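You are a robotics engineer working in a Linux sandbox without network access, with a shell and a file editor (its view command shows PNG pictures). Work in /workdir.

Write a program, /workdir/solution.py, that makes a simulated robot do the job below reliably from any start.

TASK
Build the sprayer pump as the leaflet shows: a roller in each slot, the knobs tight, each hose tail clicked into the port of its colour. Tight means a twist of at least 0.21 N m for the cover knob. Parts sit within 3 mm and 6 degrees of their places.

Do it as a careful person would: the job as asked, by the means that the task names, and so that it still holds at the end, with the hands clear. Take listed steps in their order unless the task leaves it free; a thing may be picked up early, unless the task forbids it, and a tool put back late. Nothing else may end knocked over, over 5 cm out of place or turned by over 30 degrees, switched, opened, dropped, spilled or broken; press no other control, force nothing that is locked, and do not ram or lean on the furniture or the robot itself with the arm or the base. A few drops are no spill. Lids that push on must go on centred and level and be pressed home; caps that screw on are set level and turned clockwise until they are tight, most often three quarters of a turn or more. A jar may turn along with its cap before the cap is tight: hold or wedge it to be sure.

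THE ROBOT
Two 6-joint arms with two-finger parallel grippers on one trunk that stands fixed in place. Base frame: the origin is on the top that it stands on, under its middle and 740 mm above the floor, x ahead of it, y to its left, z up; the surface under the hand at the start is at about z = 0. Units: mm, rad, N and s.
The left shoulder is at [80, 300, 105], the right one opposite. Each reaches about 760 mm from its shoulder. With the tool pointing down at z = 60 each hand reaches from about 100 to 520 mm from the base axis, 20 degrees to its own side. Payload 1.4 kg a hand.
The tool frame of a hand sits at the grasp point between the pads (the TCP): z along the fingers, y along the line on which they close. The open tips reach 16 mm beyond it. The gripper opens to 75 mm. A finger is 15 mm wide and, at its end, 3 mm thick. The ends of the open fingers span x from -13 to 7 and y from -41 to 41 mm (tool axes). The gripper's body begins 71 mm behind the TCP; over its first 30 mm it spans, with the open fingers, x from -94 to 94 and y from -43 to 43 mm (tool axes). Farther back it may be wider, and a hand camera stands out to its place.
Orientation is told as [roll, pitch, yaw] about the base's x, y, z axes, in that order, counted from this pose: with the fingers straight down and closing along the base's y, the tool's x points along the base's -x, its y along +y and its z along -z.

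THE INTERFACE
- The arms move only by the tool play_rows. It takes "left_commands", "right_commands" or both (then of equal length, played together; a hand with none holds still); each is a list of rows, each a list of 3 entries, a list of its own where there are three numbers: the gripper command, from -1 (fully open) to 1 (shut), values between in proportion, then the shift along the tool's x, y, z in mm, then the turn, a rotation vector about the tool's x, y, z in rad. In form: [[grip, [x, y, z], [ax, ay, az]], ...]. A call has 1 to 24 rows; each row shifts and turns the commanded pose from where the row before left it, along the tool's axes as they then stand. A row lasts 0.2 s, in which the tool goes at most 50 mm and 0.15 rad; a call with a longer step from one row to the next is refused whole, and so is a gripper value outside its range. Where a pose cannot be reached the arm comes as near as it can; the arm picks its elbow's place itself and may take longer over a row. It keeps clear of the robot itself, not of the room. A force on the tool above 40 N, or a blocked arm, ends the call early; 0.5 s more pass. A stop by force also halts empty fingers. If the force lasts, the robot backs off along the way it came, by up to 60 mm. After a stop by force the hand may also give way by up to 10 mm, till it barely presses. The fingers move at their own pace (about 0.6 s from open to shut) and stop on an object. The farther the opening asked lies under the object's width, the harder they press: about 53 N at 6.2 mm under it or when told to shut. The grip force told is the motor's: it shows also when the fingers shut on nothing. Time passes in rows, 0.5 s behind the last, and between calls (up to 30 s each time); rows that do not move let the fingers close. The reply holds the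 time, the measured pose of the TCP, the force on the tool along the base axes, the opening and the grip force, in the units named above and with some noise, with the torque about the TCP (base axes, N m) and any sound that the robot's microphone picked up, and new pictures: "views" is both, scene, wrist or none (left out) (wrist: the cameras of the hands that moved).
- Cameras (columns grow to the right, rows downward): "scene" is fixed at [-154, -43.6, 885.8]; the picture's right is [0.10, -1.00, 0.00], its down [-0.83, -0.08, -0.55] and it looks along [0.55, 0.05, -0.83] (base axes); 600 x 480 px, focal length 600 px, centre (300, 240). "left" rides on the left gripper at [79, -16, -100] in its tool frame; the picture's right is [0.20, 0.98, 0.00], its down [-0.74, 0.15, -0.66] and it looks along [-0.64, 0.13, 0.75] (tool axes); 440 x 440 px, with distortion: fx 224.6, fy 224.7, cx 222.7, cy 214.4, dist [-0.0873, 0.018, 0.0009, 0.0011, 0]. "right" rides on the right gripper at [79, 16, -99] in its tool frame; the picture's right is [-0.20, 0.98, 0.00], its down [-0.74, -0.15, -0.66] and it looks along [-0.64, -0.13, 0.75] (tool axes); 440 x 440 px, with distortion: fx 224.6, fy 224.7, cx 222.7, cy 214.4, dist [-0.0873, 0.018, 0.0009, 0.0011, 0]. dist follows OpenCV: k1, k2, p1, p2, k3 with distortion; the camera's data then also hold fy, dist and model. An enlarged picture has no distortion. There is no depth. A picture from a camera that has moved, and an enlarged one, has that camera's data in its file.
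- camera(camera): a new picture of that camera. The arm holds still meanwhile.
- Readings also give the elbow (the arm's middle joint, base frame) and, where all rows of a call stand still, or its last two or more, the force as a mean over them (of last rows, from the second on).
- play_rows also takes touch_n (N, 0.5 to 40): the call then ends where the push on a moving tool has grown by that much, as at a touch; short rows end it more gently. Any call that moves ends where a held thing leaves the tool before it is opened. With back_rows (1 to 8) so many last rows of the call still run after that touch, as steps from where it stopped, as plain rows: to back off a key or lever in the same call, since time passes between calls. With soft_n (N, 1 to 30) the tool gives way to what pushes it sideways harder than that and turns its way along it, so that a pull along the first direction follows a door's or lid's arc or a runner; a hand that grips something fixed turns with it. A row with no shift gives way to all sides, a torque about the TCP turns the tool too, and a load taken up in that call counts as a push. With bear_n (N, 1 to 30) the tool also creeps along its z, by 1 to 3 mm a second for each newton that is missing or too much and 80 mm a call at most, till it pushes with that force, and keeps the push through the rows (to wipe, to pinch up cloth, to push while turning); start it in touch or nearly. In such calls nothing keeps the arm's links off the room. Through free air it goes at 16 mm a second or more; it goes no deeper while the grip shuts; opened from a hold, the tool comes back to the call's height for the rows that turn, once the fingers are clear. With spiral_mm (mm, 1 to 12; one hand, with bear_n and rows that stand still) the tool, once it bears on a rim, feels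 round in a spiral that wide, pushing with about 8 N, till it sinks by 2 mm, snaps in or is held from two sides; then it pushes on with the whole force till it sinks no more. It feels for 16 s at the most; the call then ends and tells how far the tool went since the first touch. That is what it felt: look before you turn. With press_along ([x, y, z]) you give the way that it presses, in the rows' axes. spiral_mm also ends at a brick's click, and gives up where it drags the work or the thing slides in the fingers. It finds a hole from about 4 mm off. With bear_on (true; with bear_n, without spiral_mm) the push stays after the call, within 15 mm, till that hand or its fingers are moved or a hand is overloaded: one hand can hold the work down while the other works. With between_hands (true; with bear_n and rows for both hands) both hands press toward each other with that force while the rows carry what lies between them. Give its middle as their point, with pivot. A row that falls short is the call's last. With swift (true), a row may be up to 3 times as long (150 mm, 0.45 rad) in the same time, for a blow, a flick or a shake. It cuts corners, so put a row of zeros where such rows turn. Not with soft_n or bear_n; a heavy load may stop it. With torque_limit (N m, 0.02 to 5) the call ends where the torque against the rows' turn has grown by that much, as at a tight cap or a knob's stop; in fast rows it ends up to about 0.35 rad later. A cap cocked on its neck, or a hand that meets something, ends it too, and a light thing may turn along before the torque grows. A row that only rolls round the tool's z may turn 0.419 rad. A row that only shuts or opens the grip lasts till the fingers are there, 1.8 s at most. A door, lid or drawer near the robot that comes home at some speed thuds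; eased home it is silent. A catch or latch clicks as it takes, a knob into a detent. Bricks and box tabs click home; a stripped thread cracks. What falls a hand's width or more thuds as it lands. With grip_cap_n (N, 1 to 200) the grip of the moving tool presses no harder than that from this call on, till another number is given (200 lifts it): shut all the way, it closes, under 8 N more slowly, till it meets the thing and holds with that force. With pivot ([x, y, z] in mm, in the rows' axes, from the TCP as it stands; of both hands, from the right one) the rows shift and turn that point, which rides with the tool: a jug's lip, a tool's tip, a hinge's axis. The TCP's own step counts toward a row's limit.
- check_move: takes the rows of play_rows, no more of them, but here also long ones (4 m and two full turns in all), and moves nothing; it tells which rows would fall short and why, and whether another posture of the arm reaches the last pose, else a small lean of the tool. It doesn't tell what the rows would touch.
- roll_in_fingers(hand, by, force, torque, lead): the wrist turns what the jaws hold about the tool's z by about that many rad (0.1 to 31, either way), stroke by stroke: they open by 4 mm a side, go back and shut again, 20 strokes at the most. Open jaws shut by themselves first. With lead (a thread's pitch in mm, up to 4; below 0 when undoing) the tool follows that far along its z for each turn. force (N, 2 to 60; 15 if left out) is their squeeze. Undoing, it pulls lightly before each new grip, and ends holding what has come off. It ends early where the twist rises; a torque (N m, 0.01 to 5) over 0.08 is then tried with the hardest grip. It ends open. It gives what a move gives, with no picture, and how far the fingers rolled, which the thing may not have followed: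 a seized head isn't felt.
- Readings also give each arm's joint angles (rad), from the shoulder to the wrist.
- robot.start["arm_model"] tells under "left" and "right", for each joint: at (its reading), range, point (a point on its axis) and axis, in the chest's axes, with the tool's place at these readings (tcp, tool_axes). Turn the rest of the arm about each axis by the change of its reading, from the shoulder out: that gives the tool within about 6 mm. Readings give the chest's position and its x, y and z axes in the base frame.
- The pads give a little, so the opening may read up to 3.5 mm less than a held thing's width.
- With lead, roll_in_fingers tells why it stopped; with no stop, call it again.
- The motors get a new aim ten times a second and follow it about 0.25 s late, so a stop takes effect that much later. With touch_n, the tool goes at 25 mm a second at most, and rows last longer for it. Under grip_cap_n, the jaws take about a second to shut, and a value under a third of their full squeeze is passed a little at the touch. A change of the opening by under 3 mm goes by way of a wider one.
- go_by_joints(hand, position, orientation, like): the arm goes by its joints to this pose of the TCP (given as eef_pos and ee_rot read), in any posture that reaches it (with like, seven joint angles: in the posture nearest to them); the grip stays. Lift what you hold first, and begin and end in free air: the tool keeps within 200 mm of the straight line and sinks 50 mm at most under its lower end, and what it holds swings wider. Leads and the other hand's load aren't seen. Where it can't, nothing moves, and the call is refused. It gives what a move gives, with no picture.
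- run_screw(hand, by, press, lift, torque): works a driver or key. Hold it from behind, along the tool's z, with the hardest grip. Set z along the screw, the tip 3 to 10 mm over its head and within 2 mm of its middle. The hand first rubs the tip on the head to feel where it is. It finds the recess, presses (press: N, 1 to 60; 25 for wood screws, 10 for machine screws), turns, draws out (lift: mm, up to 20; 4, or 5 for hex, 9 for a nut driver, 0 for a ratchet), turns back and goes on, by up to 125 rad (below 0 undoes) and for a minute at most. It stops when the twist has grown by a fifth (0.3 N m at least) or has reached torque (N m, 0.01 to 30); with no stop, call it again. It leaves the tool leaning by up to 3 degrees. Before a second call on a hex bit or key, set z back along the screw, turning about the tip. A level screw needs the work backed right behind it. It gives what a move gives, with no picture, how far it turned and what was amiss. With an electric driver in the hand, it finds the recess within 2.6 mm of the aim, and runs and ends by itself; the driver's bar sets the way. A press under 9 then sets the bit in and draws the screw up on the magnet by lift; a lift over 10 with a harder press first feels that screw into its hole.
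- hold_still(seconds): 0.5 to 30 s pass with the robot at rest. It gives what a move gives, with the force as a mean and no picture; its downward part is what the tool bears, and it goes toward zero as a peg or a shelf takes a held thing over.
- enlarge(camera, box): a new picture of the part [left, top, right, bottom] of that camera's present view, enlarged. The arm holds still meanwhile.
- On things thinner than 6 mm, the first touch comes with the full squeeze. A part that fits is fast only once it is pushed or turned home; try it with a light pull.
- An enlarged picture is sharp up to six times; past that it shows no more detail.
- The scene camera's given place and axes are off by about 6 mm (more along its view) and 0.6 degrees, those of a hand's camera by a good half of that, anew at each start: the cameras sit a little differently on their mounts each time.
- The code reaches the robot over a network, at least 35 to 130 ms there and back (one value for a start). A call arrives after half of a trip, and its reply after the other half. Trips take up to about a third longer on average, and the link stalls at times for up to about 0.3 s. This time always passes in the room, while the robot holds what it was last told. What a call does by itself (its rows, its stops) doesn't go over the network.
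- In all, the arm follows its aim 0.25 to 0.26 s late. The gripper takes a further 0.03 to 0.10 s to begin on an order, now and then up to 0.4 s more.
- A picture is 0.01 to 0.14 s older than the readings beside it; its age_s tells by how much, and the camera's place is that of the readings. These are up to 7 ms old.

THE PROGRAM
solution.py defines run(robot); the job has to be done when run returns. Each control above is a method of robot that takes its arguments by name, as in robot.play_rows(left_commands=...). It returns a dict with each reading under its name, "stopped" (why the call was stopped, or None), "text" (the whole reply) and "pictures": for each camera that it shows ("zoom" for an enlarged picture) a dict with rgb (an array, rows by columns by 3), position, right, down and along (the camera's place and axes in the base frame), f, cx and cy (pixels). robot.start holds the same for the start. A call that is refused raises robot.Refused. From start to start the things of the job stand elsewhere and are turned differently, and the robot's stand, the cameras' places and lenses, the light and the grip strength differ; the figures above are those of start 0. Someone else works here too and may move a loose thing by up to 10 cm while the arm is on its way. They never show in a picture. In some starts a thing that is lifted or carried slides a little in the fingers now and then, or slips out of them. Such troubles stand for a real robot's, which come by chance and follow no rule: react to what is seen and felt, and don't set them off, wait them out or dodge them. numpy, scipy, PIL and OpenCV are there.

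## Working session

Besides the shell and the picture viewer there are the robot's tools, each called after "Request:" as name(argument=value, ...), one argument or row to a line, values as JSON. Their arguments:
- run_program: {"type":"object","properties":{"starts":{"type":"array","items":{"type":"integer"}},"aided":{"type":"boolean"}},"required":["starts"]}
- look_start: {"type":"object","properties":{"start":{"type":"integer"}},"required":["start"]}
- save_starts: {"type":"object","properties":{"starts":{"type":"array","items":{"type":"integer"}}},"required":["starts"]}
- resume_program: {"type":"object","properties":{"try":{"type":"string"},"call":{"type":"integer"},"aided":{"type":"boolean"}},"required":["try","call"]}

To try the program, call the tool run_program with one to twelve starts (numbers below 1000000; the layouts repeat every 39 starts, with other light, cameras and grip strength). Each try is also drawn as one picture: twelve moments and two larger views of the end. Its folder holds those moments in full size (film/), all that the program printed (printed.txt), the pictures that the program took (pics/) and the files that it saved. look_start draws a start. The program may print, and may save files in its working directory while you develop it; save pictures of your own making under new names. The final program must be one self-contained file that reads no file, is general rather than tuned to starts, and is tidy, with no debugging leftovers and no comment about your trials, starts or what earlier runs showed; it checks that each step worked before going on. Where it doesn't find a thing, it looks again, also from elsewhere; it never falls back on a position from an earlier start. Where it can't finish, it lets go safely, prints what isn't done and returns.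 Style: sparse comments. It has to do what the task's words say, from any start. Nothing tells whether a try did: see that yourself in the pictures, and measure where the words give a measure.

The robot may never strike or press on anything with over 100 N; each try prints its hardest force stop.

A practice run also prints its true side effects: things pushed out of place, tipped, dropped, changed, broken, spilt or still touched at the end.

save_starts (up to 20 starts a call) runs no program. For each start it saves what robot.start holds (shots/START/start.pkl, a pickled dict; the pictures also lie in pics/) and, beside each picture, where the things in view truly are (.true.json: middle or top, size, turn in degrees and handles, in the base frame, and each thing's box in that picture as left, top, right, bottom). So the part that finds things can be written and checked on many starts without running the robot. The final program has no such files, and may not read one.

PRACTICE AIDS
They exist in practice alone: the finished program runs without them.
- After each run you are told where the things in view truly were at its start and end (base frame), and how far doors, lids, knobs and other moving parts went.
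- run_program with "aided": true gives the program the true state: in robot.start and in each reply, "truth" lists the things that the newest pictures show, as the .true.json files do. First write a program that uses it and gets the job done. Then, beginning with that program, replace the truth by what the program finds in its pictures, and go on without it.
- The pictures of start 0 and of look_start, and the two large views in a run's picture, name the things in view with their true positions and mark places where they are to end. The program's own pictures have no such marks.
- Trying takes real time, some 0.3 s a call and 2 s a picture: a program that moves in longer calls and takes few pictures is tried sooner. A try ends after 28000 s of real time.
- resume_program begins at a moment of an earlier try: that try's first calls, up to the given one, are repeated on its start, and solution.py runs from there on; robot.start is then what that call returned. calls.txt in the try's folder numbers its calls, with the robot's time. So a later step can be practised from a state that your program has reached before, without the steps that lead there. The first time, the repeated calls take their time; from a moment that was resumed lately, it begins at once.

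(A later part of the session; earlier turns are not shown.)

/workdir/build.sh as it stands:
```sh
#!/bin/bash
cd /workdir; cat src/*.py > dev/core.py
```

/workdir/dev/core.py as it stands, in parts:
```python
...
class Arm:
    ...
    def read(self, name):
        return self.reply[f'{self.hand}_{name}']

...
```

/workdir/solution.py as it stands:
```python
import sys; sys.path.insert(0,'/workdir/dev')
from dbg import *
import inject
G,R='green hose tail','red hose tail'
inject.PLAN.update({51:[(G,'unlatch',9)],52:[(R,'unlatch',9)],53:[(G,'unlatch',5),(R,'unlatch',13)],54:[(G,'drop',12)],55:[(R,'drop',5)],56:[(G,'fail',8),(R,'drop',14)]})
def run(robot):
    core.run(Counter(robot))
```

```bash
cd /workdir && for x in "028_start11 bearing" "028_start15 bearing" "028_start9 pump.cover" "029_start11 bearing" "029_start5 rotor" "029_start6 knob" "044_start39 rotor" "044_start46 bearing"; do set -- $x; echo "== $x"; grep -B2 -A22 "FAIL.*slipped" runs/$1/dbg.txt | grep -E "^ *[0-9]+ +[0-9.]+ n|T $2|T cover $2|FAIL" | cut -c1-150 | head -8; done
```

```text
== 028_start11 bearing
FAIL fetch Failure('it slipped out of the fingers')
   T bearing [-75.  -92.4  24. ] yaw 5.0 tilt 0 [14.0, 34.0]
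 469  527.7 n3  tip  -43.9 -57.8 154.8 lag  -0.1  -0.3  -1.3 |   0.0  -0.0  -0.2 F  -0.2   6.3   2.4 Tz 0.00 s0 -1.0 w 12.2 0.0  
 470  529.4 n5  tip  -44.9 -53.3 192.7 lag  -0.8   3.4  -2.4 |   0.8   0.2  -0.1 F   0.5   0.5  -3.2 Tz 0.02 s0 -1.0 w 12.2 0.0  
 472  532.2 n7  tip  -113.7 -139.8 183.0 lag   1.5   3.3  -1.4 |   0.4  -0.0  -0.0 F  -4.0   4.7   3.3 Tz 0.02 s0 -1.0 w 12.2 0.3  
== 028_start15 bearing
FAIL fetch Failure('it slipped out of the fingers')
   T bearing [-70.  -84.6  24. ] yaw 7.0 tilt 0 [14.0, 34.0]
 438  471.7 n3  tip  -48.3 -60.7 152.5 lag   0.2  -0.1  -0.9 |  -0.1  -0.1  -0.1 F  -0.9   0.4  -0.1 Tz -0.03 s0 0.2 w 11.8 0.0  
 439  473.3 n5  tip  -49.1 -55.5 190.7 lag  -0.5   4.1  -2.1 |   0.7   0.3   0.1 F  -0.1   0.2  -3.1 Tz 0.03 s0 1.0 w 11.8 0.0  
 441  476.0 n7  tip  -116.4 -140.4 183.2 lag   0.1   2.2  -1.2 |   0.0  -0.0   0.2 F  -2.9   5.2   3.5 Tz 0.06 s0 -1.0 w 11.8 0.1  
== 028_start9 pump.cover
FAIL fetch Failure('it slipped out of the fingers')
   T pump cover [205.1  57.5  39. ] yaw -4.0 tilt 0 [26.0, 51.0]
 412  471.7 n3  tip  180.0  48.3 152.3 lag   2.4   0.9   0.6 |   0.4  -0.5   0.5 F  -0.4  -0.6  -0.8 Tz -0.02 s0 1.0 w 12.0 0.1  
 413  473.6 n6  tip  182.7  51.4 189.2 lag   2.3   1.5  -3.9 |  -0.4  -0.3   0.8 F   0.1   1.9  -1.9 Tz -0.06 s0 0.6 w 12.0 0.0  
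 415  478.8 n19 tip  -114.4 -143.0 184.2 lag   0.3   3.4  -0.1 |   0.1   0.3   0.3 F   0.0   2.1  -0.8 Tz 0.07 s0 -1.0 w 12.0 0.1  
 417  483.4 n9  tip    7.4 -104.6 185.4 lag  -2.2   1.0   1.0 |   0.1   0.2   0.3 F  -0.5   3.4   2.5 Tz 0.04 s0 1.0 w 12.0 0.0  
== 029_start11 bearing
FAIL fetch Failure('it slipped out of the fingers')
   T bearing [-65.8 -88.9  24. ] yaw 3.0 tilt 0 [14.0, 34.0]
 422  463.8 n3  tip  -25.9 -30.2 155.4 lag  -0.2   1.0  -0.7 |   0.2   0.0  -0.1 F  -0.1   0.7   0.5 Tz 0.01 s0 -0.6 w 12.2 0.0  
 423  465.4 n5  tip  -26.5 -25.0 193.6 lag  -0.3   3.6  -2.2 |   0.9   0.1  -0.0 F   0.1   0.0  -3.0 Tz -0.05 s0 0.2 w 12.2 0.0  
 425  468.6 n9  tip  -114.3 -140.0 183.0 lag   0.8   3.7  -1.4 |   0.3   0.2  -0.4 F  -2.5   4.5   3.5 Tz -0.04 s0 -1.0 w 12.2 0.0  
FAIL fetch Failure('it slipped out of the fingers')
   T bearing [-78.5 -84.6  24. ] yaw -5.0 tilt 0 [14.0, 34.0]
 442  488.4 n3  tip  -31.7 -29.6 151.9 lag  -0.4   0.4  -1.0 |   0.2  -0.1  -1.3 F  -2.4   8.4   4.5 Tz 0.03 s0 1.0 w 12.0 0.1  
== 029_start5 rotor
FAIL fetch Failure('it slipped out of the fingers')
   T rotor [-185.3   58.9   60. ] yaw -9.0 tilt 0 [14.0, 106.0]
  71  112.2 n3  tip  -138.6  54.1 172.2 lag  -0.3   0.5   0.9 |   0.2   0.2  -0.3 F   0.0  -0.5  -1.9 Tz -0.02 s0 0.2 w 12.2 0.0  
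  72  114.1 n6  tip  -138.6  57.6 211.5 lag   0.3   2.7  -1.4 |   0.5   0.2  -0.3 F   0.6  -2.1  -4.1 Tz 0.08 s0 0.2 w 12.2 0.0  
  74  117.8 n11 tip  -115.3 -144.4 182.1 lag  -1.4   2.5  -2.3 |   0.4  -0.2  -0.8 F  -3.7   5.8   4.1 Tz -0.06 s0 -1.0 w 12.2 0.1  
== 029_start6 knob
FAIL fit_knob Failure('it slipped out of the fingers')
   T cover knob [157.7 -57.8  26. ] yaw -16.0 tilt 0 [14.0, 38.0]
   T cover knob [211.4 -80.4  26. ] yaw 0.0 tilt 0 [14.0, 38.0]
   T cover knob [273.7 -80.4  26. ] yaw 0.0 tilt 0 [14.0, 38.0]
 590  703.3 n3  tip  150.9 -68.5 152.8 lag  -0.3   0.2   0.0 |   0.0   0.1  -0.1 F   1.1   2.0   0.2 Tz 0.07 s0 -1.0 w 12.3 0.1  
 591  705.2 n6  tip  152.1 -67.1 193.6 lag   1.1   1.2   0.7 |   1.0  -0.3  -0.5 F  -2.7  -6.3  -5.7 Tz 0.06 s0 -0.6 w 12.3 0.2  
 593  709.9 n15 tip  -119.5 -126.1 183.4 lag  -0.5   2.6  -0.9 |   0.3  -0.1  -0.3 F  -1.1   5.5   3.3 Tz 0.02 s0 -1.0 w 12.3 0.1  
 595  712.8 n9  tip    4.7 -89.5 184.2 lag  -1.4   1.6  -0.1 |   0.3  -0.1   0.9 F   0.2   5.9   3.5 Tz 0.08 s0 1.0 w 12.3 0.1  
== 044_start39 rotor
FAIL fetch Failure('it slipped out of the fingers')
   T rotor [-186.    59.6   60. ] yaw -3.0 tilt 0 [14.0, 106.0]
  67  108.3 n3  tip  -104.4  45.2 173.4 lag  -0.7   0.9   1.2 |   0.2   0.3  -0.8 F   0.1  -0.5  -0.0 Tz -0.02 s0 -1.0 w 12.2 0.1  
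  68  110.1 n6  tip  -106.4  50.0 216.9 lag  -1.9   4.2   3.1 |   0.9   0.3  -0.7 F   3.4  -9.1  -6.2 Tz 0.17 s0 -1.0 w 12.2 0.1  
  70  113.7 n11 tip  -114.1 -141.6 183.9 lag   1.2   3.5  -0.5 |   0.5  -0.3  -0.8 F  -1.9   4.9   2.6 Tz -0.08 s0 -1.0 w 12.2 0.0  
== 044_start46 bearing
 425  459.3 n3  tip  -60.8 -108.1  23.7 lag  -0.2  -0.1  -0.6 |   0.3   0.3   0.3 F  -1.6   2.2  -0.4 Tz 0.00 s0 1.0 w 31.2 50.7  
FAIL pick Failure('it slipped out of the fingers')
FAIL fetch Failure('it slipped out of the fingers')
   T bearing [ -61.5 -108.7   24. ] yaw 3.0 tilt 0 [14.0, 34.0]
 428  463.1 n3  tip  -60.2 -108.0  44.3 lag   0.4   0.1  -0.1 |  -0.0   0.0  -0.1 F  -0.4   0.9  -0.2 Tz -0.04 s0 0.2 w 12.0 0.1  
 429  464.7 n5  tip  -60.8 -105.1  82.8 lag  -0.6   2.8  -1.5 |   0.4   0.1  -0.0 F  -0.7  -0.8  -3.6 Tz -0.04 s0 1.0 w 12.0 0.1  
 431  467.9 n9  tip  -118.6 -139.1 183.6 lag  -1.9   1.5  -0.8 |   0.2   0.4   0.6 F   0.2  -0.3  -4.6 Tz 0.05 s0 -1.0 w 12.0 0.2  
 440  477.8 n3  tip  -62.7 -104.3  23.7 lag   0.0   1.9  -0.2 |  -0.5   0.0   0.4 F   2.3  -6.1   0.9 Tz 0.08 s0 0.2 w 30.1 50.7  
```

```bash
cd /workdir && ./build.sh && timeout 300 python3 dev/mock.py; grep -c FAIL /tmp/mock/dbg.txt; rm -rf src_049; cp -r src src_049; cp dev/core.py solution.py; cp solution.py final_049.py; python3 - <<'EOF'
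import re,ast
s=open('/workdir/solution.py').read(); t=ast.parse(s)
names={n.name for n in ast.walk(t) if isinstance(n,(ast.FunctionDef,ast.ClassDef))}|{x.id for n in t.body if isinstance(n,ast.Assign) for x in ast.walk(n) if isinstance(x,ast.Name) and isinstance(x.ctx,ast.Store)}
print([n for n in names if len(re.findall(r'\b'+n+r'\b',s))<2]); print(max(map(len,s.split('\n'))),len(s.split('\n'))); print(re.findall(r'open\(|import \w+|print\(.*',s))
EOF
```

```text
0
[]
130 1391
['import namedtuple', 'import suppress', 'import partial', 'import cv2', 'import numpy', 'import inv', 'import least_squares', 'import Rotation', "print(f'looking round: {trouble}')", "print(f'{name}: {trouble}')", "print(f'Stopped: {trouble}')", "print('Not done: ' + ', '.join(undone) if undone else 'The pump is built.')"]
```

Request:
run_program(
  starts=[32,33,34,35,36,37,38,60,61,62,63,64],
)

```text
start 32: the program ran to its end; ended at 1415 s after 1015 calls; force stops 0; side effects: none; picture: runs/049_start32/film.png
truly, at the start (base frame, mm): rotor middle [537.0, 134.0, 60.0], turned -135.0 degrees; roller middle [527.0, 258.0, 30.0], turned -135.0 degrees; roller middle [491.0, 223.0, 30.0], turned -135.0 degrees; roller middle [456.0, 187.0, 30.0], turned -135.0 degrees; roller middle [490.0, 295.0, 30.0], turned -135.0 degrees; roller middle [455.0, 260.0, 30.0], turned -135.0 degrees; roller middle [419.0, 224.0, 30.0], turned -135.0 degrees; pump cover middle [261.0, -140.0, 39.0], turned -135.0 degrees; bearing middle [329.0, 166.0, 24.0], turned -135.0 degrees; cover knob middle [202.0, -4.0, 26.0], turned -135.0 degrees; cover knob middle [158.0, -47.0, 26.0], turned -135.0 degrees; cover knob middle [114.0, -91.0, 26.0], turned -135.0 degrees;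 green hose tail middle [279.0, 117.0, 43.0], turned -135.0 degrees; red hose tail middle [237.0, 74.0, 43.0], turned -135.0 degrees; lid middle [315.0, -428.0, 173.0], turned -135.0 degrees; spray can middle [315.0, -428.0, 89.0], turned -135.0 degrees
truly, at the end (base frame, mm): rotor middle [360.0, 50.0, 70.0], turned -136.0 degrees; roller middle [384.0, 44.0, 50.0], turned -169.0 degrees; roller middle [344.0, 34.0, 50.0], turned 120.0 degrees; roller middle [378.0, 67.0, 50.0], turned -130.0 degrees; roller middle [354.0, 73.0, 50.0], turned -67.0 degrees; roller middle [338.0, 56.0, 50.0], turned 80.0 degrees; pump cover middle [370.0, 40.0, 79.0], turned -136.0 degrees; bearing middle [360.0, 50.0, 86.0], turned -149.0 degrees; cover knob middle [403.0, 8.0, 88.0], turned -63.0 degrees; cover knob middle [379.0, 100.0, 88.0], turned -29.0 degrees; cover knob middle [311.0, 33.0, 88.0], turned -37.0 degrees; green hose tail middle [425.0, 107.0, 69.0], turned -135.0 degrees; red hose tail middle [303.0, -14.0, 69.0], turned -135.0 degrees; lid middle [315.0, -428.0, 173.0], turned -135.0 degrees; spray can middle [315.0, -428.0, 89.0], turned -135.0 degrees; pump body middle [370.0, 41.0, 49.0], turned -135.0 degrees
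The pump is built.

start 33: the program ran to its end; ended at 1389 s after 967 calls; force stops 0; side effects: none; picture: runs/049_start33/film.png
truly, at the start (base frame, mm): rotor middle [537.0, 134.0, 60.0], turned -135.0 degrees; roller middle [527.0, 258.0, 30.0], turned -135.0 degrees; roller middle [491.0, 223.0, 30.0], turned -135.0 degrees; roller middle [456.0, 187.0, 30.0], turned -135.0 degrees; roller middle [490.0, 295.0, 30.0], turned -135.0 degrees; roller middle [455.0, 260.0, 30.0], turned -135.0 degrees; roller middle [419.0, 224.0, 30.0], turned -135.0 degrees; pump cover middle [261.0, -140.0, 39.0], turned -135.0 degrees; bearing middle [329.0, 166.0, 24.0], turned -135.0 degrees; cover knob middle [202.0, -4.0, 26.0], turned -135.0 degrees; cover knob middle [158.0, -47.0, 26.0], turned -135.0 degrees; cover knob middle [114.0, -91.0, 26.0], turned -135.0 degrees; green hose tail middle [279.0, 117.0, 43.0], turned -135.0 degrees; red hose tail middle [237.0, 74.0, 43.0], turned -135.0 degrees; lid middle [315.0, -428.0, 173.0], turned -135.0 degrees; spray can middle [315.0, -428.0, 89.0], turned -135.0 degrees
truly, at the end (base frame, mm): rotor middle [361.0, 50.0, 70.0], turned -135.0 degrees; roller middle [384.0, 44.0, 50.0], turned -139.0 degrees; roller middle [344.0, 34.0, 50.0], turned 144.0 degrees; roller middle [377.0, 67.0, 50.0], turned -120.0 degrees; roller middle [355.0, 73.0, 50.0], turned -66.0 degrees; roller middle [338.0, 56.0, 50.0], turned 80.0 degrees; pump cover middle [370.0, 41.0, 79.0], turned -135.0 degrees; bearing middle [360.0, 50.0, 86.0], turned -150.0 degrees; cover knob middle [403.0, 8.0, 88.0], turned -67.0 degrees; cover knob middle [379.0, 100.0, 88.0], turned -30.0 degrees; cover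 knob middle [311.0, 33.0, 88.0], turned -34.0 degrees; green hose tail middle [425.0, 107.0, 69.0], turned -135.0 degrees; red hose tail middle [303.0, -14.0, 69.0], turned -135.0 degrees; lid middle [315.0, -428.0, 173.0], turned -135.0 degrees; spray can middle [315.0, -428.0, 89.0], turned -135.0 degrees; pump body middle [370.0, 41.0, 49.0], turned -135.0 degrees
knob 1: the hand does not get to its place
The pump is built.

start 34: the program ran to its end; ended at 1378 s after 955 calls; force stops 0; side effects: none; picture: runs/049_start34/film.png
truly, at the start (base frame, mm): rotor middle [537.0, 134.0, 60.0], turned -135.0 degrees; roller middle [527.0, 258.0, 30.0], turned -135.0 degrees; roller middle [491.0, 223.0, 30.0], turned -135.0 degrees; roller middle [456.0, 187.0, 30.0], turned -135.0 degrees; roller middle [490.0, 295.0, 30.0], turned -135.0 degrees; roller middle [455.0, 260.0, 30.0], turned -135.0 degrees; roller middle [419.0, 224.0, 30.0], turned -135.0 degrees; pump cover middle [261.0, -140.0, 39.0], turned -135.0 degrees; bearing middle [329.0, 166.0, 24.0], turned -135.0 degrees; cover knob middle [202.0, -4.0, 26.0], turned -135.0 degrees; cover knob middle [158.0, -47.0, 26.0], turned -135.0 degrees; cover knob middle [114.0, -91.0, 26.0], turned -135.0 degrees; green hose tail middle [279.0, 117.0, 43.0], turned -135.0 degrees; red hose tail middle [237.0, 74.0, 43.0], turned -135.0 degrees; lid middle [315.0, -428.0, 173.0], turned -135.0 degrees; spray can middle [315.0, -428.0, 89.0], turned -135.0 degrees
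truly, at the end (base frame, mm): rotor middle [360.0, 50.0, 70.0], turned -135.0 degrees; roller middle [383.0, 44.0, 50.0], turned -147.0 degrees; roller middle [343.0, 34.0, 50.0], turned 142.0 degrees; roller middle [377.0, 67.0, 50.0], turned -129.0 degrees; roller middle [354.0, 73.0, 50.0], turned -65.0 degrees; roller middle [337.0, 56.0, 50.0], turned 82.0 degrees; pump cover middle [370.0, 41.0, 79.0], turned -135.0 degrees; bearing middle [360.0, 50.0, 86.0], turned -155.0 degrees; cover knob middle [403.0, 8.0, 88.0], turned -64.0 degrees; cover knob middle [378.0, 100.0, 88.0], turned -29.0 degrees; cover knob middle [311.0, 33.0, 88.0], turned -34.0 degrees; green hose tail middle [425.0, 107.0, 69.0], turned -135.0 degrees; red hose tail middle [303.0, -14.0, 69.0], turned -135.0 degrees; lid middle [315.0, -428.0, 173.0], turned -135.0 degrees; spray can middle [315.0, -428.0, 89.0], turned -135.0 degrees; pump body middle [370.0, 41.0, 49.0], turned -135.0 degrees
The pump is built.

start 35: the program ran to its end; ended at 1460 s after 991 calls; force stops 0; side effects: none; picture: runs/049_start35/film.png
truly, at the start (base frame, mm): rotor middle [537.0, 134.0, 60.0], turned -135.0 degrees; roller middle [527.0, 258.0, 30.0], turned -135.0 degrees; roller middle [491.0, 223.0, 30.0], turned -135.0 degrees; roller middle [456.0, 187.0, 30.0], turned -135.0 degrees; roller middle [490.0, 295.0, 30.0], turned -135.0 degrees; roller middle [455.0, 260.0, 30.0], turned -135.0 degrees; roller middle [419.0, 224.0, 30.0], turned -135.0 degrees; pump cover middle [261.0, -140.0, 39.0], turned -135.0 degrees; bearing middle [329.0, 166.0, 24.0], turned -135.0 degrees; cover knob middle [202.0, -4.0, 26.0], turned -135.0 degrees; cover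 knob middle [158.0, -47.0, 26.0], turned -135.0 degrees; cover knob middle [114.0, -91.0, 26.0], turned -135.0 degrees; lid middle [315.0, -428.0, 173.0], turned -135.0 degrees; spray can middle [315.0, -428.0, 89.0], turned -135.0 degrees; pump body middle [370.0, 40.0, 49.0], turned -135.0 degrees; pump leaflet middle [550.0, -130.0, 133.0], turned -134.0 degrees
truly, at the end (base frame, mm): rotor middle [361.0, 50.0, 70.0], turned -135.0 degrees; roller middle [384.0, 44.0, 50.0], turned -143.0 degrees; roller middle [344.0, 33.0, 50.0], turned 137.0 degrees; roller middle [378.0, 67.0, 50.0], turned -102.0 degrees; roller middle [355.0, 73.0, 50.0], turned -67.0 degrees; roller middle [338.0, 56.0, 50.0], turned 75.0 degrees; pump cover middle [371.0, 40.0, 79.0], turned -135.0 degrees; bearing middle [361.0, 50.0, 86.0], turned -144.0 degrees; cover knob middle [403.0, 7.0, 88.0], turned -73.0 degrees; cover knob middle [379.0, 100.0, 88.0], turned -30.0 degrees; cover knob middle [312.0, 32.0, 88.0], turned -38.0 degrees; green hose tail middle [426.0, 107.0, 69.0], turned -134.0 degrees; red hose tail middle [304.0, -14.0, 69.0], turned -135.0 degrees; lid middle [315.0, -428.0, 173.0], turned -135.0 degrees; spray can middle [315.0, -428.0, 89.0], turned -135.0 degrees; pump body middle [371.0, 41.0, 49.0], turned -135.0 degrees
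rotor: it slipped out of the fingers
The pump is built.

start 36: the program ran to its end; ended at 1454 s after 1024 calls; force stops 0; side effects: none; picture: runs/049_start36/film.png
truly, at the start (base frame, mm): rotor middle [537.0, 134.0, 60.0], turned -135.0 degrees; roller middle [527.0, 258.0, 30.0], turned -135.0 degrees; roller middle [491.0, 223.0, 30.0], turned -135.0 degrees; roller middle [456.0, 187.0, 30.0], turned -135.0 degrees; roller middle [490.0, 295.0, 30.0], turned -135.0 degrees; roller middle [455.0, 260.0, 30.0], turned -135.0 degrees; roller middle [419.0, 224.0, 30.0], turned -135.0 degrees; pump cover middle [261.0, -140.0, 39.0], turned -135.0 degrees; bearing middle [329.0, 166.0, 24.0], turned -135.0 degrees; cover knob middle [202.0, -4.0, 26.0], turned -135.0 degrees; cover knob middle [158.0, -47.0, 26.0], turned -135.0 degrees; cover knob middle [114.0, -91.0, 26.0], turned -135.0 degrees; green hose tail middle [279.0, 117.0, 43.0], turned -135.0 degrees; red hose tail middle [237.0, 74.0, 43.0], turned -135.0 degrees; lid middle [315.0, -428.0, 173.0], turned -135.0 degrees; spray can middle [315.0, -428.0, 89.0], turned -135.0 degrees
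truly, at the end (base frame, mm): rotor middle [361.0, 50.0, 70.0], turned -135.0 degrees; roller middle [385.0, 44.0, 50.0], turned -146.0 degrees; roller middle [344.0, 34.0, 50.0], turned 137.0 degrees; roller middle [378.0, 66.0, 50.0], turned -110.0 degrees; roller middle [355.0, 74.0, 50.0], turned -51.0 degrees; roller middle [339.0, 57.0, 50.0], turned 77.0 degrees; pump cover middle [371.0, 41.0, 79.0], turned -135.0 degrees; bearing middle [361.0, 50.0, 86.0], turned -150.0 degrees; cover knob middle [403.0, 7.0, 88.0], turned -62.0 degrees; cover knob middle [379.0, 100.0, 88.0], turned -33.0 degrees; cover knob middle [312.0, 33.0, 88.0], turned -36.0 degrees; green hose tail middle [426.0, 107.0, 69.0], turned -134.0 degrees; red hose tail middle [304.0, -14.0, 69.0], turned -135.0 degrees; lid middle [315.0, -428.0, 173.0], turned -135.0 degrees; spray can middle [315.0, -428.0, 89.0], turned -135.0 degrees; pump body middle [371.0, 41.0, 49.0], turned -135.0 degrees
bearing: it is no longer where it was
bearing: it slipped out of the fingers
The pump is built.

start 37: the program ran to its end; ended at 1441 s after 1054 calls; force stops 0; side effects: none; picture: runs/049_start37/film.png
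truly, at the start (base frame, mm): rotor middle [537.0, 134.0, 60.0], turned -135.0 degrees; roller middle [527.0, 258.0, 30.0], turned -135.0 degrees; roller middle [491.0, 223.0, 30.0], turned -135.0 degrees; roller middle [456.0, 187.0, 30.0], turned -135.0 degrees; roller middle [490.0, 295.0, 30.0], turned -135.0 degrees; roller middle [455.0, 260.0, 30.0], turned -135.0 degrees; roller middle [419.0, 224.0, 30.0], turned -135.0 degrees; pump cover middle [261.0, -140.0, 39.0], turned -135.0 degrees; bearing middle [329.0, 166.0, 24.0], turned -135.0 degrees; cover knob middle [202.0, -4.0, 26.0], turned -135.0 degrees; cover knob middle [158.0, -47.0, 26.0], turned -135.0 degrees; cover knob middle [114.0, -91.0, 26.0], turned -135.0 degrees; green hose tail middle [279.0, 117.0, 43.0], turned -135.0 degrees; red hose tail middle [237.0, 74.0, 43.0], turned -135.0 degrees; lid middle [315.0, -428.0, 173.0], turned -135.0 degrees; spray can middle [315.0, -428.0, 89.0], turned -135.0 degrees
truly, at the end (base frame, mm): rotor middle [362.0, 50.0, 70.0], turned -135.0 degrees; roller middle [385.0, 44.0, 50.0], turned -158.0 degrees; roller middle [346.0, 33.0, 50.0], turned 150.0 degrees; roller middle [378.0, 67.0, 50.0], turned -127.0 degrees; roller middle [356.0, 72.0, 50.0], turned -59.0 degrees; roller middle [339.0, 56.0, 50.0], turned 82.0 degrees; pump cover middle [372.0, 40.0, 79.0], turned -135.0 degrees; bearing middle [362.0, 50.0, 86.0], turned -153.0 degrees; cover knob middle [404.0, 7.0, 88.0], turned -47.0 degrees; cover knob middle [380.0, 99.0, 88.0], turned -31.0 degrees; cover knob middle [312.0, 32.0, 88.0], turned -38.0 degrees; green hose tail middle [426.0, 107.0, 69.0], turned -136.0 degrees; red hose tail middle [304.0, -15.0,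 69.0], turned -135.0 degrees; lid middle [315.0, -428.0, 173.0], turned -135.0 degrees; spray can middle [315.0, -428.0, 89.0], turned -135.0 degrees; pump body middle [371.0, 40.0, 49.0], turned -135.0 degrees
The pump is built.

start 38: the program ran to its end; ended at 1347 s after 979 calls; force stops 0; side effects: none; picture: runs/049_start38/film.png
truly, at the start (base frame, mm): rotor middle [537.0, 134.0, 60.0], turned -135.0 degrees; roller middle [527.0, 258.0, 30.0], turned -135.0 degrees; roller middle [491.0, 223.0, 30.0], turned -135.0 degrees; roller middle [456.0, 187.0, 30.0], turned -135.0 degrees; roller middle [490.0, 295.0, 30.0], turned -135.0 degrees; roller middle [455.0, 260.0, 30.0], turned -135.0 degrees; roller middle [419.0, 224.0, 30.0], turned -135.0 degrees; pump cover middle [261.0, -140.0, 39.0], turned -135.0 degrees; bearing middle [329.0, 166.0, 24.0], turned -135.0 degrees; cover knob middle [202.0, -4.0, 26.0], turned -135.0 degrees; cover knob middle [158.0, -47.0, 26.0], turned -135.0 degrees; cover knob middle [114.0, -91.0, 26.0], turned -135.0 degrees; green hose tail middle [279.0, 117.0, 43.0], turned -135.0 degrees; red hose tail middle [237.0, 74.0, 43.0], turned -135.0 degrees; lid middle [315.0, -428.0, 173.0], turned -135.0 degrees; spray can middle [315.0, -428.0, 89.0], turned -135.0 degrees
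truly, at the end (base frame, mm): rotor middle [360.0, 50.0, 70.0], turned -136.0 degrees; roller middle [383.0, 43.0, 50.0], turned -141.0 degrees; roller middle [366.0, 27.0, 50.0], turned 163.0 degrees; roller middle [343.0, 34.0, 50.0], turned 20.0 degrees; roller middle [377.0, 68.0, 50.0], turned -115.0 degrees; roller middle [354.0, 73.0, 50.0], turned -34.0 degrees; roller middle [337.0, 57.0, 50.0], turned 84.0 degrees; pump cover middle [370.0, 41.0, 79.0], turned -135.0 degrees; bearing middle [360.0, 51.0, 86.0], turned -150.0 degrees; cover knob middle [403.0, 8.0, 88.0], turned -87.0 degrees; cover knob middle [378.0, 100.0, 88.0], turned -40.0 degrees; cover knob middle [311.0, 33.0, 88.0], turned -32.0 degrees; green hose tail middle [425.0, 107.0, 69.0], turned -134.0 degrees; red hose tail middle [303.0, -14.0, 69.0], turned -135.0 degrees; lid middle [315.0, -428.0, 173.0], turned -135.0 degrees; spray can middle [315.0, -428.0, 89.0], turned -135.0 degrees
The pump is built.

start 60: the program ran to its end; ended at 1376 s after 945 calls; force stops 0; side effects: none; picture: runs/049_start60/film.png
truly, at the start (base frame, mm): rotor middle [537.0, 134.0, 60.0], turned -135.0 degrees; roller middle [527.0, 258.0, 30.0], turned -135.0 degrees; roller middle [491.0, 223.0, 30.0], turned -135.0 degrees; roller middle [456.0, 187.0, 30.0], turned -135.0 degrees; roller middle [490.0, 295.0, 30.0], turned -135.0 degrees; roller middle [455.0, 260.0, 30.0], turned -135.0 degrees; roller middle [419.0, 224.0, 30.0], turned -135.0 degrees; pump cover middle [261.0, -140.0, 39.0], turned -135.0 degrees; bearing middle [329.0, 166.0, 24.0], turned -135.0 degrees; cover knob middle [202.0, -4.0, 26.0], turned -135.0 degrees; cover knob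 middle [158.0, -47.0, 26.0], turned -135.0 degrees; cover knob middle [114.0, -91.0, 26.0], turned -135.0 degrees; green hose tail middle [279.0, 117.0, 43.0], turned -135.0 degrees; lid middle [315.0, -428.0, 173.0], turned -135.0 degrees; spray can middle [315.0, -428.0, 89.0], turned -135.0 degrees; ear defenders middle [159.0, -499.0, 41.0], turned -155.0 degrees
truly, at the end (base frame, mm): rotor middle [361.0, 50.0, 70.0], turned -135.0 degrees; roller middle [384.0, 44.0, 50.0], turned -144.0 degrees; roller middle [344.0, 32.0, 50.0], turned 124.0 degrees; roller middle [378.0, 67.0, 50.0], turned -120.0 degrees; roller middle [355.0, 72.0, 50.0], turned -58.0 degrees; roller middle [338.0, 56.0, 50.0], turned 78.0 degrees; pump cover middle [370.0, 40.0, 79.0], turned -135.0 degrees; bearing middle [361.0, 50.0, 86.0], turned -147.0 degrees; cover knob middle [403.0, 7.0, 88.0], turned -87.0 degrees; cover knob middle [379.0, 100.0, 88.0], turned -29.0 degrees; cover knob middle [311.0, 32.0, 88.0], turned -35.0 degrees; green hose tail middle [425.0, 107.0, 69.0], turned -135.0 degrees; red hose tail middle [303.0, -14.0, 69.0], turned -135.0 degrees; lid middle [315.0, -428.0, 173.0], turned -135.0 degrees; spray can middle [315.0, -428.0, 89.0], turned -135.0 degrees; pump body middle [370.0, 41.0, 49.0], turned -135.0 degrees
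The pump is built.

start 61: the program ran to its end; ended at 1420 s after 956 calls; force stops 0; side effects: none; picture: runs/049_start61/film.png
truly, at the start (base frame, mm): rotor middle [537.0, 134.0, 60.0], turned -135.0 degrees; roller middle [527.0, 258.0, 30.0], turned -135.0 degrees; roller middle [491.0, 223.0, 30.0], turned -135.0 degrees; roller middle [456.0, 187.0, 30.0], turned -135.0 degrees; roller middle [490.0, 295.0, 30.0], turned -135.0 degrees; roller middle [455.0, 260.0, 30.0], turned -135.0 degrees; roller middle [419.0, 224.0, 30.0], turned -135.0 degrees; pump cover middle [261.0, -140.0, 39.0], turned -135.0 degrees; bearing middle [329.0, 166.0, 24.0], turned -135.0 degrees; cover knob middle [202.0, -4.0, 26.0], turned -135.0 degrees; cover knob middle [158.0, -47.0, 26.0], turned -135.0 degrees; cover knob middle [114.0, -91.0, 26.0], turned -135.0 degrees; green hose tail middle [279.0, 117.0, 43.0], turned -135.0 degrees; red hose tail middle [237.0, 74.0, 43.0], turned -135.0 degrees; lid middle [315.0, -428.0, 173.0], turned -135.0 degrees; spray can middle [315.0, -428.0, 89.0], turned -135.0 degrees
truly, at the end (base frame, mm): rotor middle [361.0, 50.0, 70.0], turned -135.0 degrees; roller middle [383.0, 44.0, 50.0], turned -143.0 degrees; roller middle [344.0, 33.0, 50.0], turned 131.0 degrees; roller middle [378.0, 66.0, 50.0], turned -101.0 degrees; roller middle [355.0, 73.0, 50.0], turned -62.0 degrees; roller middle [339.0, 57.0, 50.0], turned 80.0 degrees; pump cover middle [370.0, 41.0, 79.0], turned -135.0 degrees; bearing middle [361.0, 50.0, 86.0], turned -145.0 degrees; cover knob middle [403.0, 8.0, 88.0], turned -85.0 degrees; cover knob middle [379.0, 100.0, 88.0], turned -28.0 degrees; cover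 knob middle [311.0, 33.0, 88.0], turned -33.0 degrees; green hose tail middle [425.0, 107.0, 69.0], turned -135.0 degrees; red hose tail middle [303.0, -14.0, 69.0], turned -135.0 degrees; lid middle [315.0, -428.0, 173.0], turned -135.0 degrees; spray can middle [315.0, -428.0, 89.0], turned -135.0 degrees; pump body middle [370.0, 41.0, 49.0], turned -135.0 degrees
The pump is built.

start 62: the program ran to its end; ended at 1316 s after 946 calls; force stops 0; side effects: none; picture: runs/049_start62/film.png
truly, at the start (base frame, mm): rotor middle [537.0, 134.0, 60.0], turned -135.0 degrees; roller middle [527.0, 258.0, 30.0], turned -135.0 degrees; roller middle [491.0, 223.0, 30.0], turned -135.0 degrees; roller middle [456.0, 187.0, 30.0], turned -135.0 degrees; roller middle [490.0, 295.0, 30.0], turned -135.0 degrees; roller middle [455.0, 260.0, 30.0], turned -135.0 degrees; roller middle [419.0, 224.0, 30.0], turned -135.0 degrees; pump cover middle [261.0, -140.0, 39.0], turned -135.0 degrees; bearing middle [329.0, 166.0, 24.0], turned -135.0 degrees; cover knob middle [202.0, -4.0, 26.0], turned -135.0 degrees; cover knob middle [158.0, -47.0, 26.0], turned -135.0 degrees; cover knob middle [114.0, -91.0, 26.0], turned -135.0 degrees; green hose tail middle [279.0, 117.0, 43.0], turned -135.0 degrees; lid middle [315.0, -428.0, 173.0], turned -135.0 degrees; spray can middle [315.0, -428.0, 89.0], turned -135.0 degrees; ear defenders middle [159.0, -499.0, 41.0], turned -155.0 degrees
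truly, at the end (base frame, mm): rotor middle [361.0, 49.0, 70.0], turned -135.0 degrees; roller middle [384.0, 43.0, 50.0], turned -142.0 degrees; roller middle [344.0, 32.0, 50.0], turned 133.0 degrees; roller middle [378.0, 66.0, 50.0], turned -105.0 degrees; roller middle [355.0, 72.0, 50.0], turned -66.0 degrees; roller middle [338.0, 55.0, 50.0], turned 75.0 degrees; pump cover middle [371.0, 40.0, 79.0], turned -135.0 degrees; bearing middle [361.0, 49.0, 86.0], turned -148.0 degrees; cover knob middle [403.0, 7.0, 88.0], turned -70.0 degrees; cover knob middle [379.0, 99.0, 88.0], turned -30.0 degrees; cover knob middle [311.0, 32.0, 88.0], turned -38.0 degrees; green hose tail middle [426.0, 106.0, 69.0], turned -135.0 degrees; red hose tail middle [303.0, -15.0, 69.0], turned -135.0 degrees; lid middle [315.0, -428.0, 173.0], turned -135.0 degrees; spray can middle [315.0, -428.0, 89.0], turned -135.0 degrees; pump body middle [370.0, 40.0, 49.0], turned -135.0 degrees
The pump is built.

start 63: the program ran to its end; ended at 1421 s after 1036 calls; force stops 0; side effects: none; picture: runs/049_start63/film.png
truly, at the start (base frame, mm): rotor middle [537.0, 134.0, 60.0], turned -135.0 degrees; roller middle [527.0, 258.0, 30.0], turned -135.0 degrees; roller middle [491.0, 223.0, 30.0], turned -135.0 degrees; roller middle [456.0, 187.0, 30.0], turned -135.0 degrees; roller middle [490.0, 295.0, 30.0], turned -135.0 degrees; roller middle [455.0, 260.0, 30.0], turned -135.0 degrees; roller middle [419.0, 224.0, 30.0], turned -135.0 degrees; pump cover middle [261.0, -140.0, 39.0], turned -135.0 degrees; bearing middle [329.0, 166.0, 24.0], turned -135.0 degrees; cover knob middle [202.0, -4.0, 26.0], turned -135.0 degrees; cover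 knob middle [158.0, -47.0, 26.0], turned -135.0 degrees; cover knob middle [114.0, -91.0, 26.0], turned -135.0 degrees; green hose tail middle [279.0, 117.0, 43.0], turned -135.0 degrees; lid middle [315.0, -428.0, 173.0], turned -135.0 degrees; spray can middle [315.0, -428.0, 89.0], turned -135.0 degrees; ear defenders middle [159.0, -499.0, 41.0], turned -155.0 degrees
truly, at the end (base frame, mm): rotor middle [361.0, 50.0, 70.0], turned -135.0 degrees; roller middle [384.0, 44.0, 50.0], turned -138.0 degrees; roller middle [367.0, 27.0, 50.0], turned 173.0 degrees; roller middle [344.0, 33.0, 50.0], turned 133.0 degrees; roller middle [378.0, 67.0, 50.0], turned -104.0 degrees; roller middle [355.0, 72.0, 50.0], turned -64.0 degrees; roller middle [339.0, 56.0, 50.0], turned 76.0 degrees; pump cover middle [371.0, 41.0, 79.0], turned -135.0 degrees; bearing middle [362.0, 50.0, 86.0], turned -150.0 degrees; cover knob middle [403.0, 7.0, 88.0], turned -73.0 degrees; cover knob middle [311.0, 32.0, 88.0], turned -33.0 degrees; red hose tail middle [304.0, -14.0, 69.0], turned -135.0 degrees; lid middle [315.0, -428.0, 173.0], turned -135.0 degrees; spray can middle [315.0, -428.0, 89.0], turned -135.0 degrees; pump body middle [370.0, 41.0, 49.0], turned -135.0 degrees; ear defenders middle [159.0, -499.0, 41.0], turned -155.0 degrees
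The pump is built.

start 64: the program ran to its end; ended at 1394 s after 1026 calls; force stops 0; side effects: none; picture: runs/049_start64/film.png
truly, at the start (base frame, mm): rotor middle [537.0, 134.0, 60.0], turned -135.0 degrees; roller middle [527.0, 258.0, 30.0], turned -135.0 degrees; roller middle [491.0, 223.0, 30.0], turned -135.0 degrees; roller middle [456.0, 187.0, 30.0], turned -135.0 degrees; roller middle [490.0, 295.0, 30.0], turned -135.0 degrees; roller middle [455.0, 260.0, 30.0], turned -135.0 degrees; roller middle [419.0, 224.0, 30.0], turned -135.0 degrees; pump cover middle [261.0, -140.0, 39.0], turned -135.0 degrees; bearing middle [329.0, 166.0, 24.0], turned -135.0 degrees; cover knob middle [202.0, -4.0, 26.0], turned -135.0 degrees; cover knob middle [158.0, -47.0, 26.0], turned -135.0 degrees; cover knob middle [114.0, -91.0, 26.0], turned -135.0 degrees; green hose tail middle [279.0, 117.0, 43.0], turned -135.0 degrees; lid middle [315.0, -428.0, 173.0], turned -135.0 degrees; spray can middle [315.0, -428.0, 89.0], turned -135.0 degrees; ear defenders middle [159.0, -499.0, 41.0], turned -155.0 degrees
truly, at the end (base frame, mm): rotor middle [361.0, 50.0, 70.0], turned -135.0 degrees; roller middle [384.0, 44.0, 50.0], turned -142.0 degrees; roller middle [368.0, 27.0, 50.0], turned 169.0 degrees; roller middle [345.0, 32.0, 50.0], turned 124.0 degrees; roller middle [378.0, 68.0, 50.0], turned -102.0 degrees; roller middle [356.0, 73.0, 50.0], turned -8.0 degrees; roller middle [339.0, 57.0, 50.0], turned 82.0 degrees; pump cover middle [371.0, 41.0, 79.0], turned -135.0 degrees; bearing middle [361.0, 50.0, 86.0], turned -138.0 degrees; cover knob middle [403.0, 8.0, 88.0], turned -80.0 degrees; cover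 knob middle [312.0, 33.0, 88.0], turned -44.0 degrees; red hose tail middle [303.0, -13.0, 69.0], turned -136.0 degrees; lid middle [315.0, -428.0, 173.0], turned -135.0 degrees; spray can middle [315.0, -428.0, 89.0], turned -135.0 degrees; ear defenders middle [159.0, -499.0, 41.0], turned -155.0 degrees; pump body middle [371.0, 41.0, 49.0], turned -135.0 degrees
The pump is built.
```

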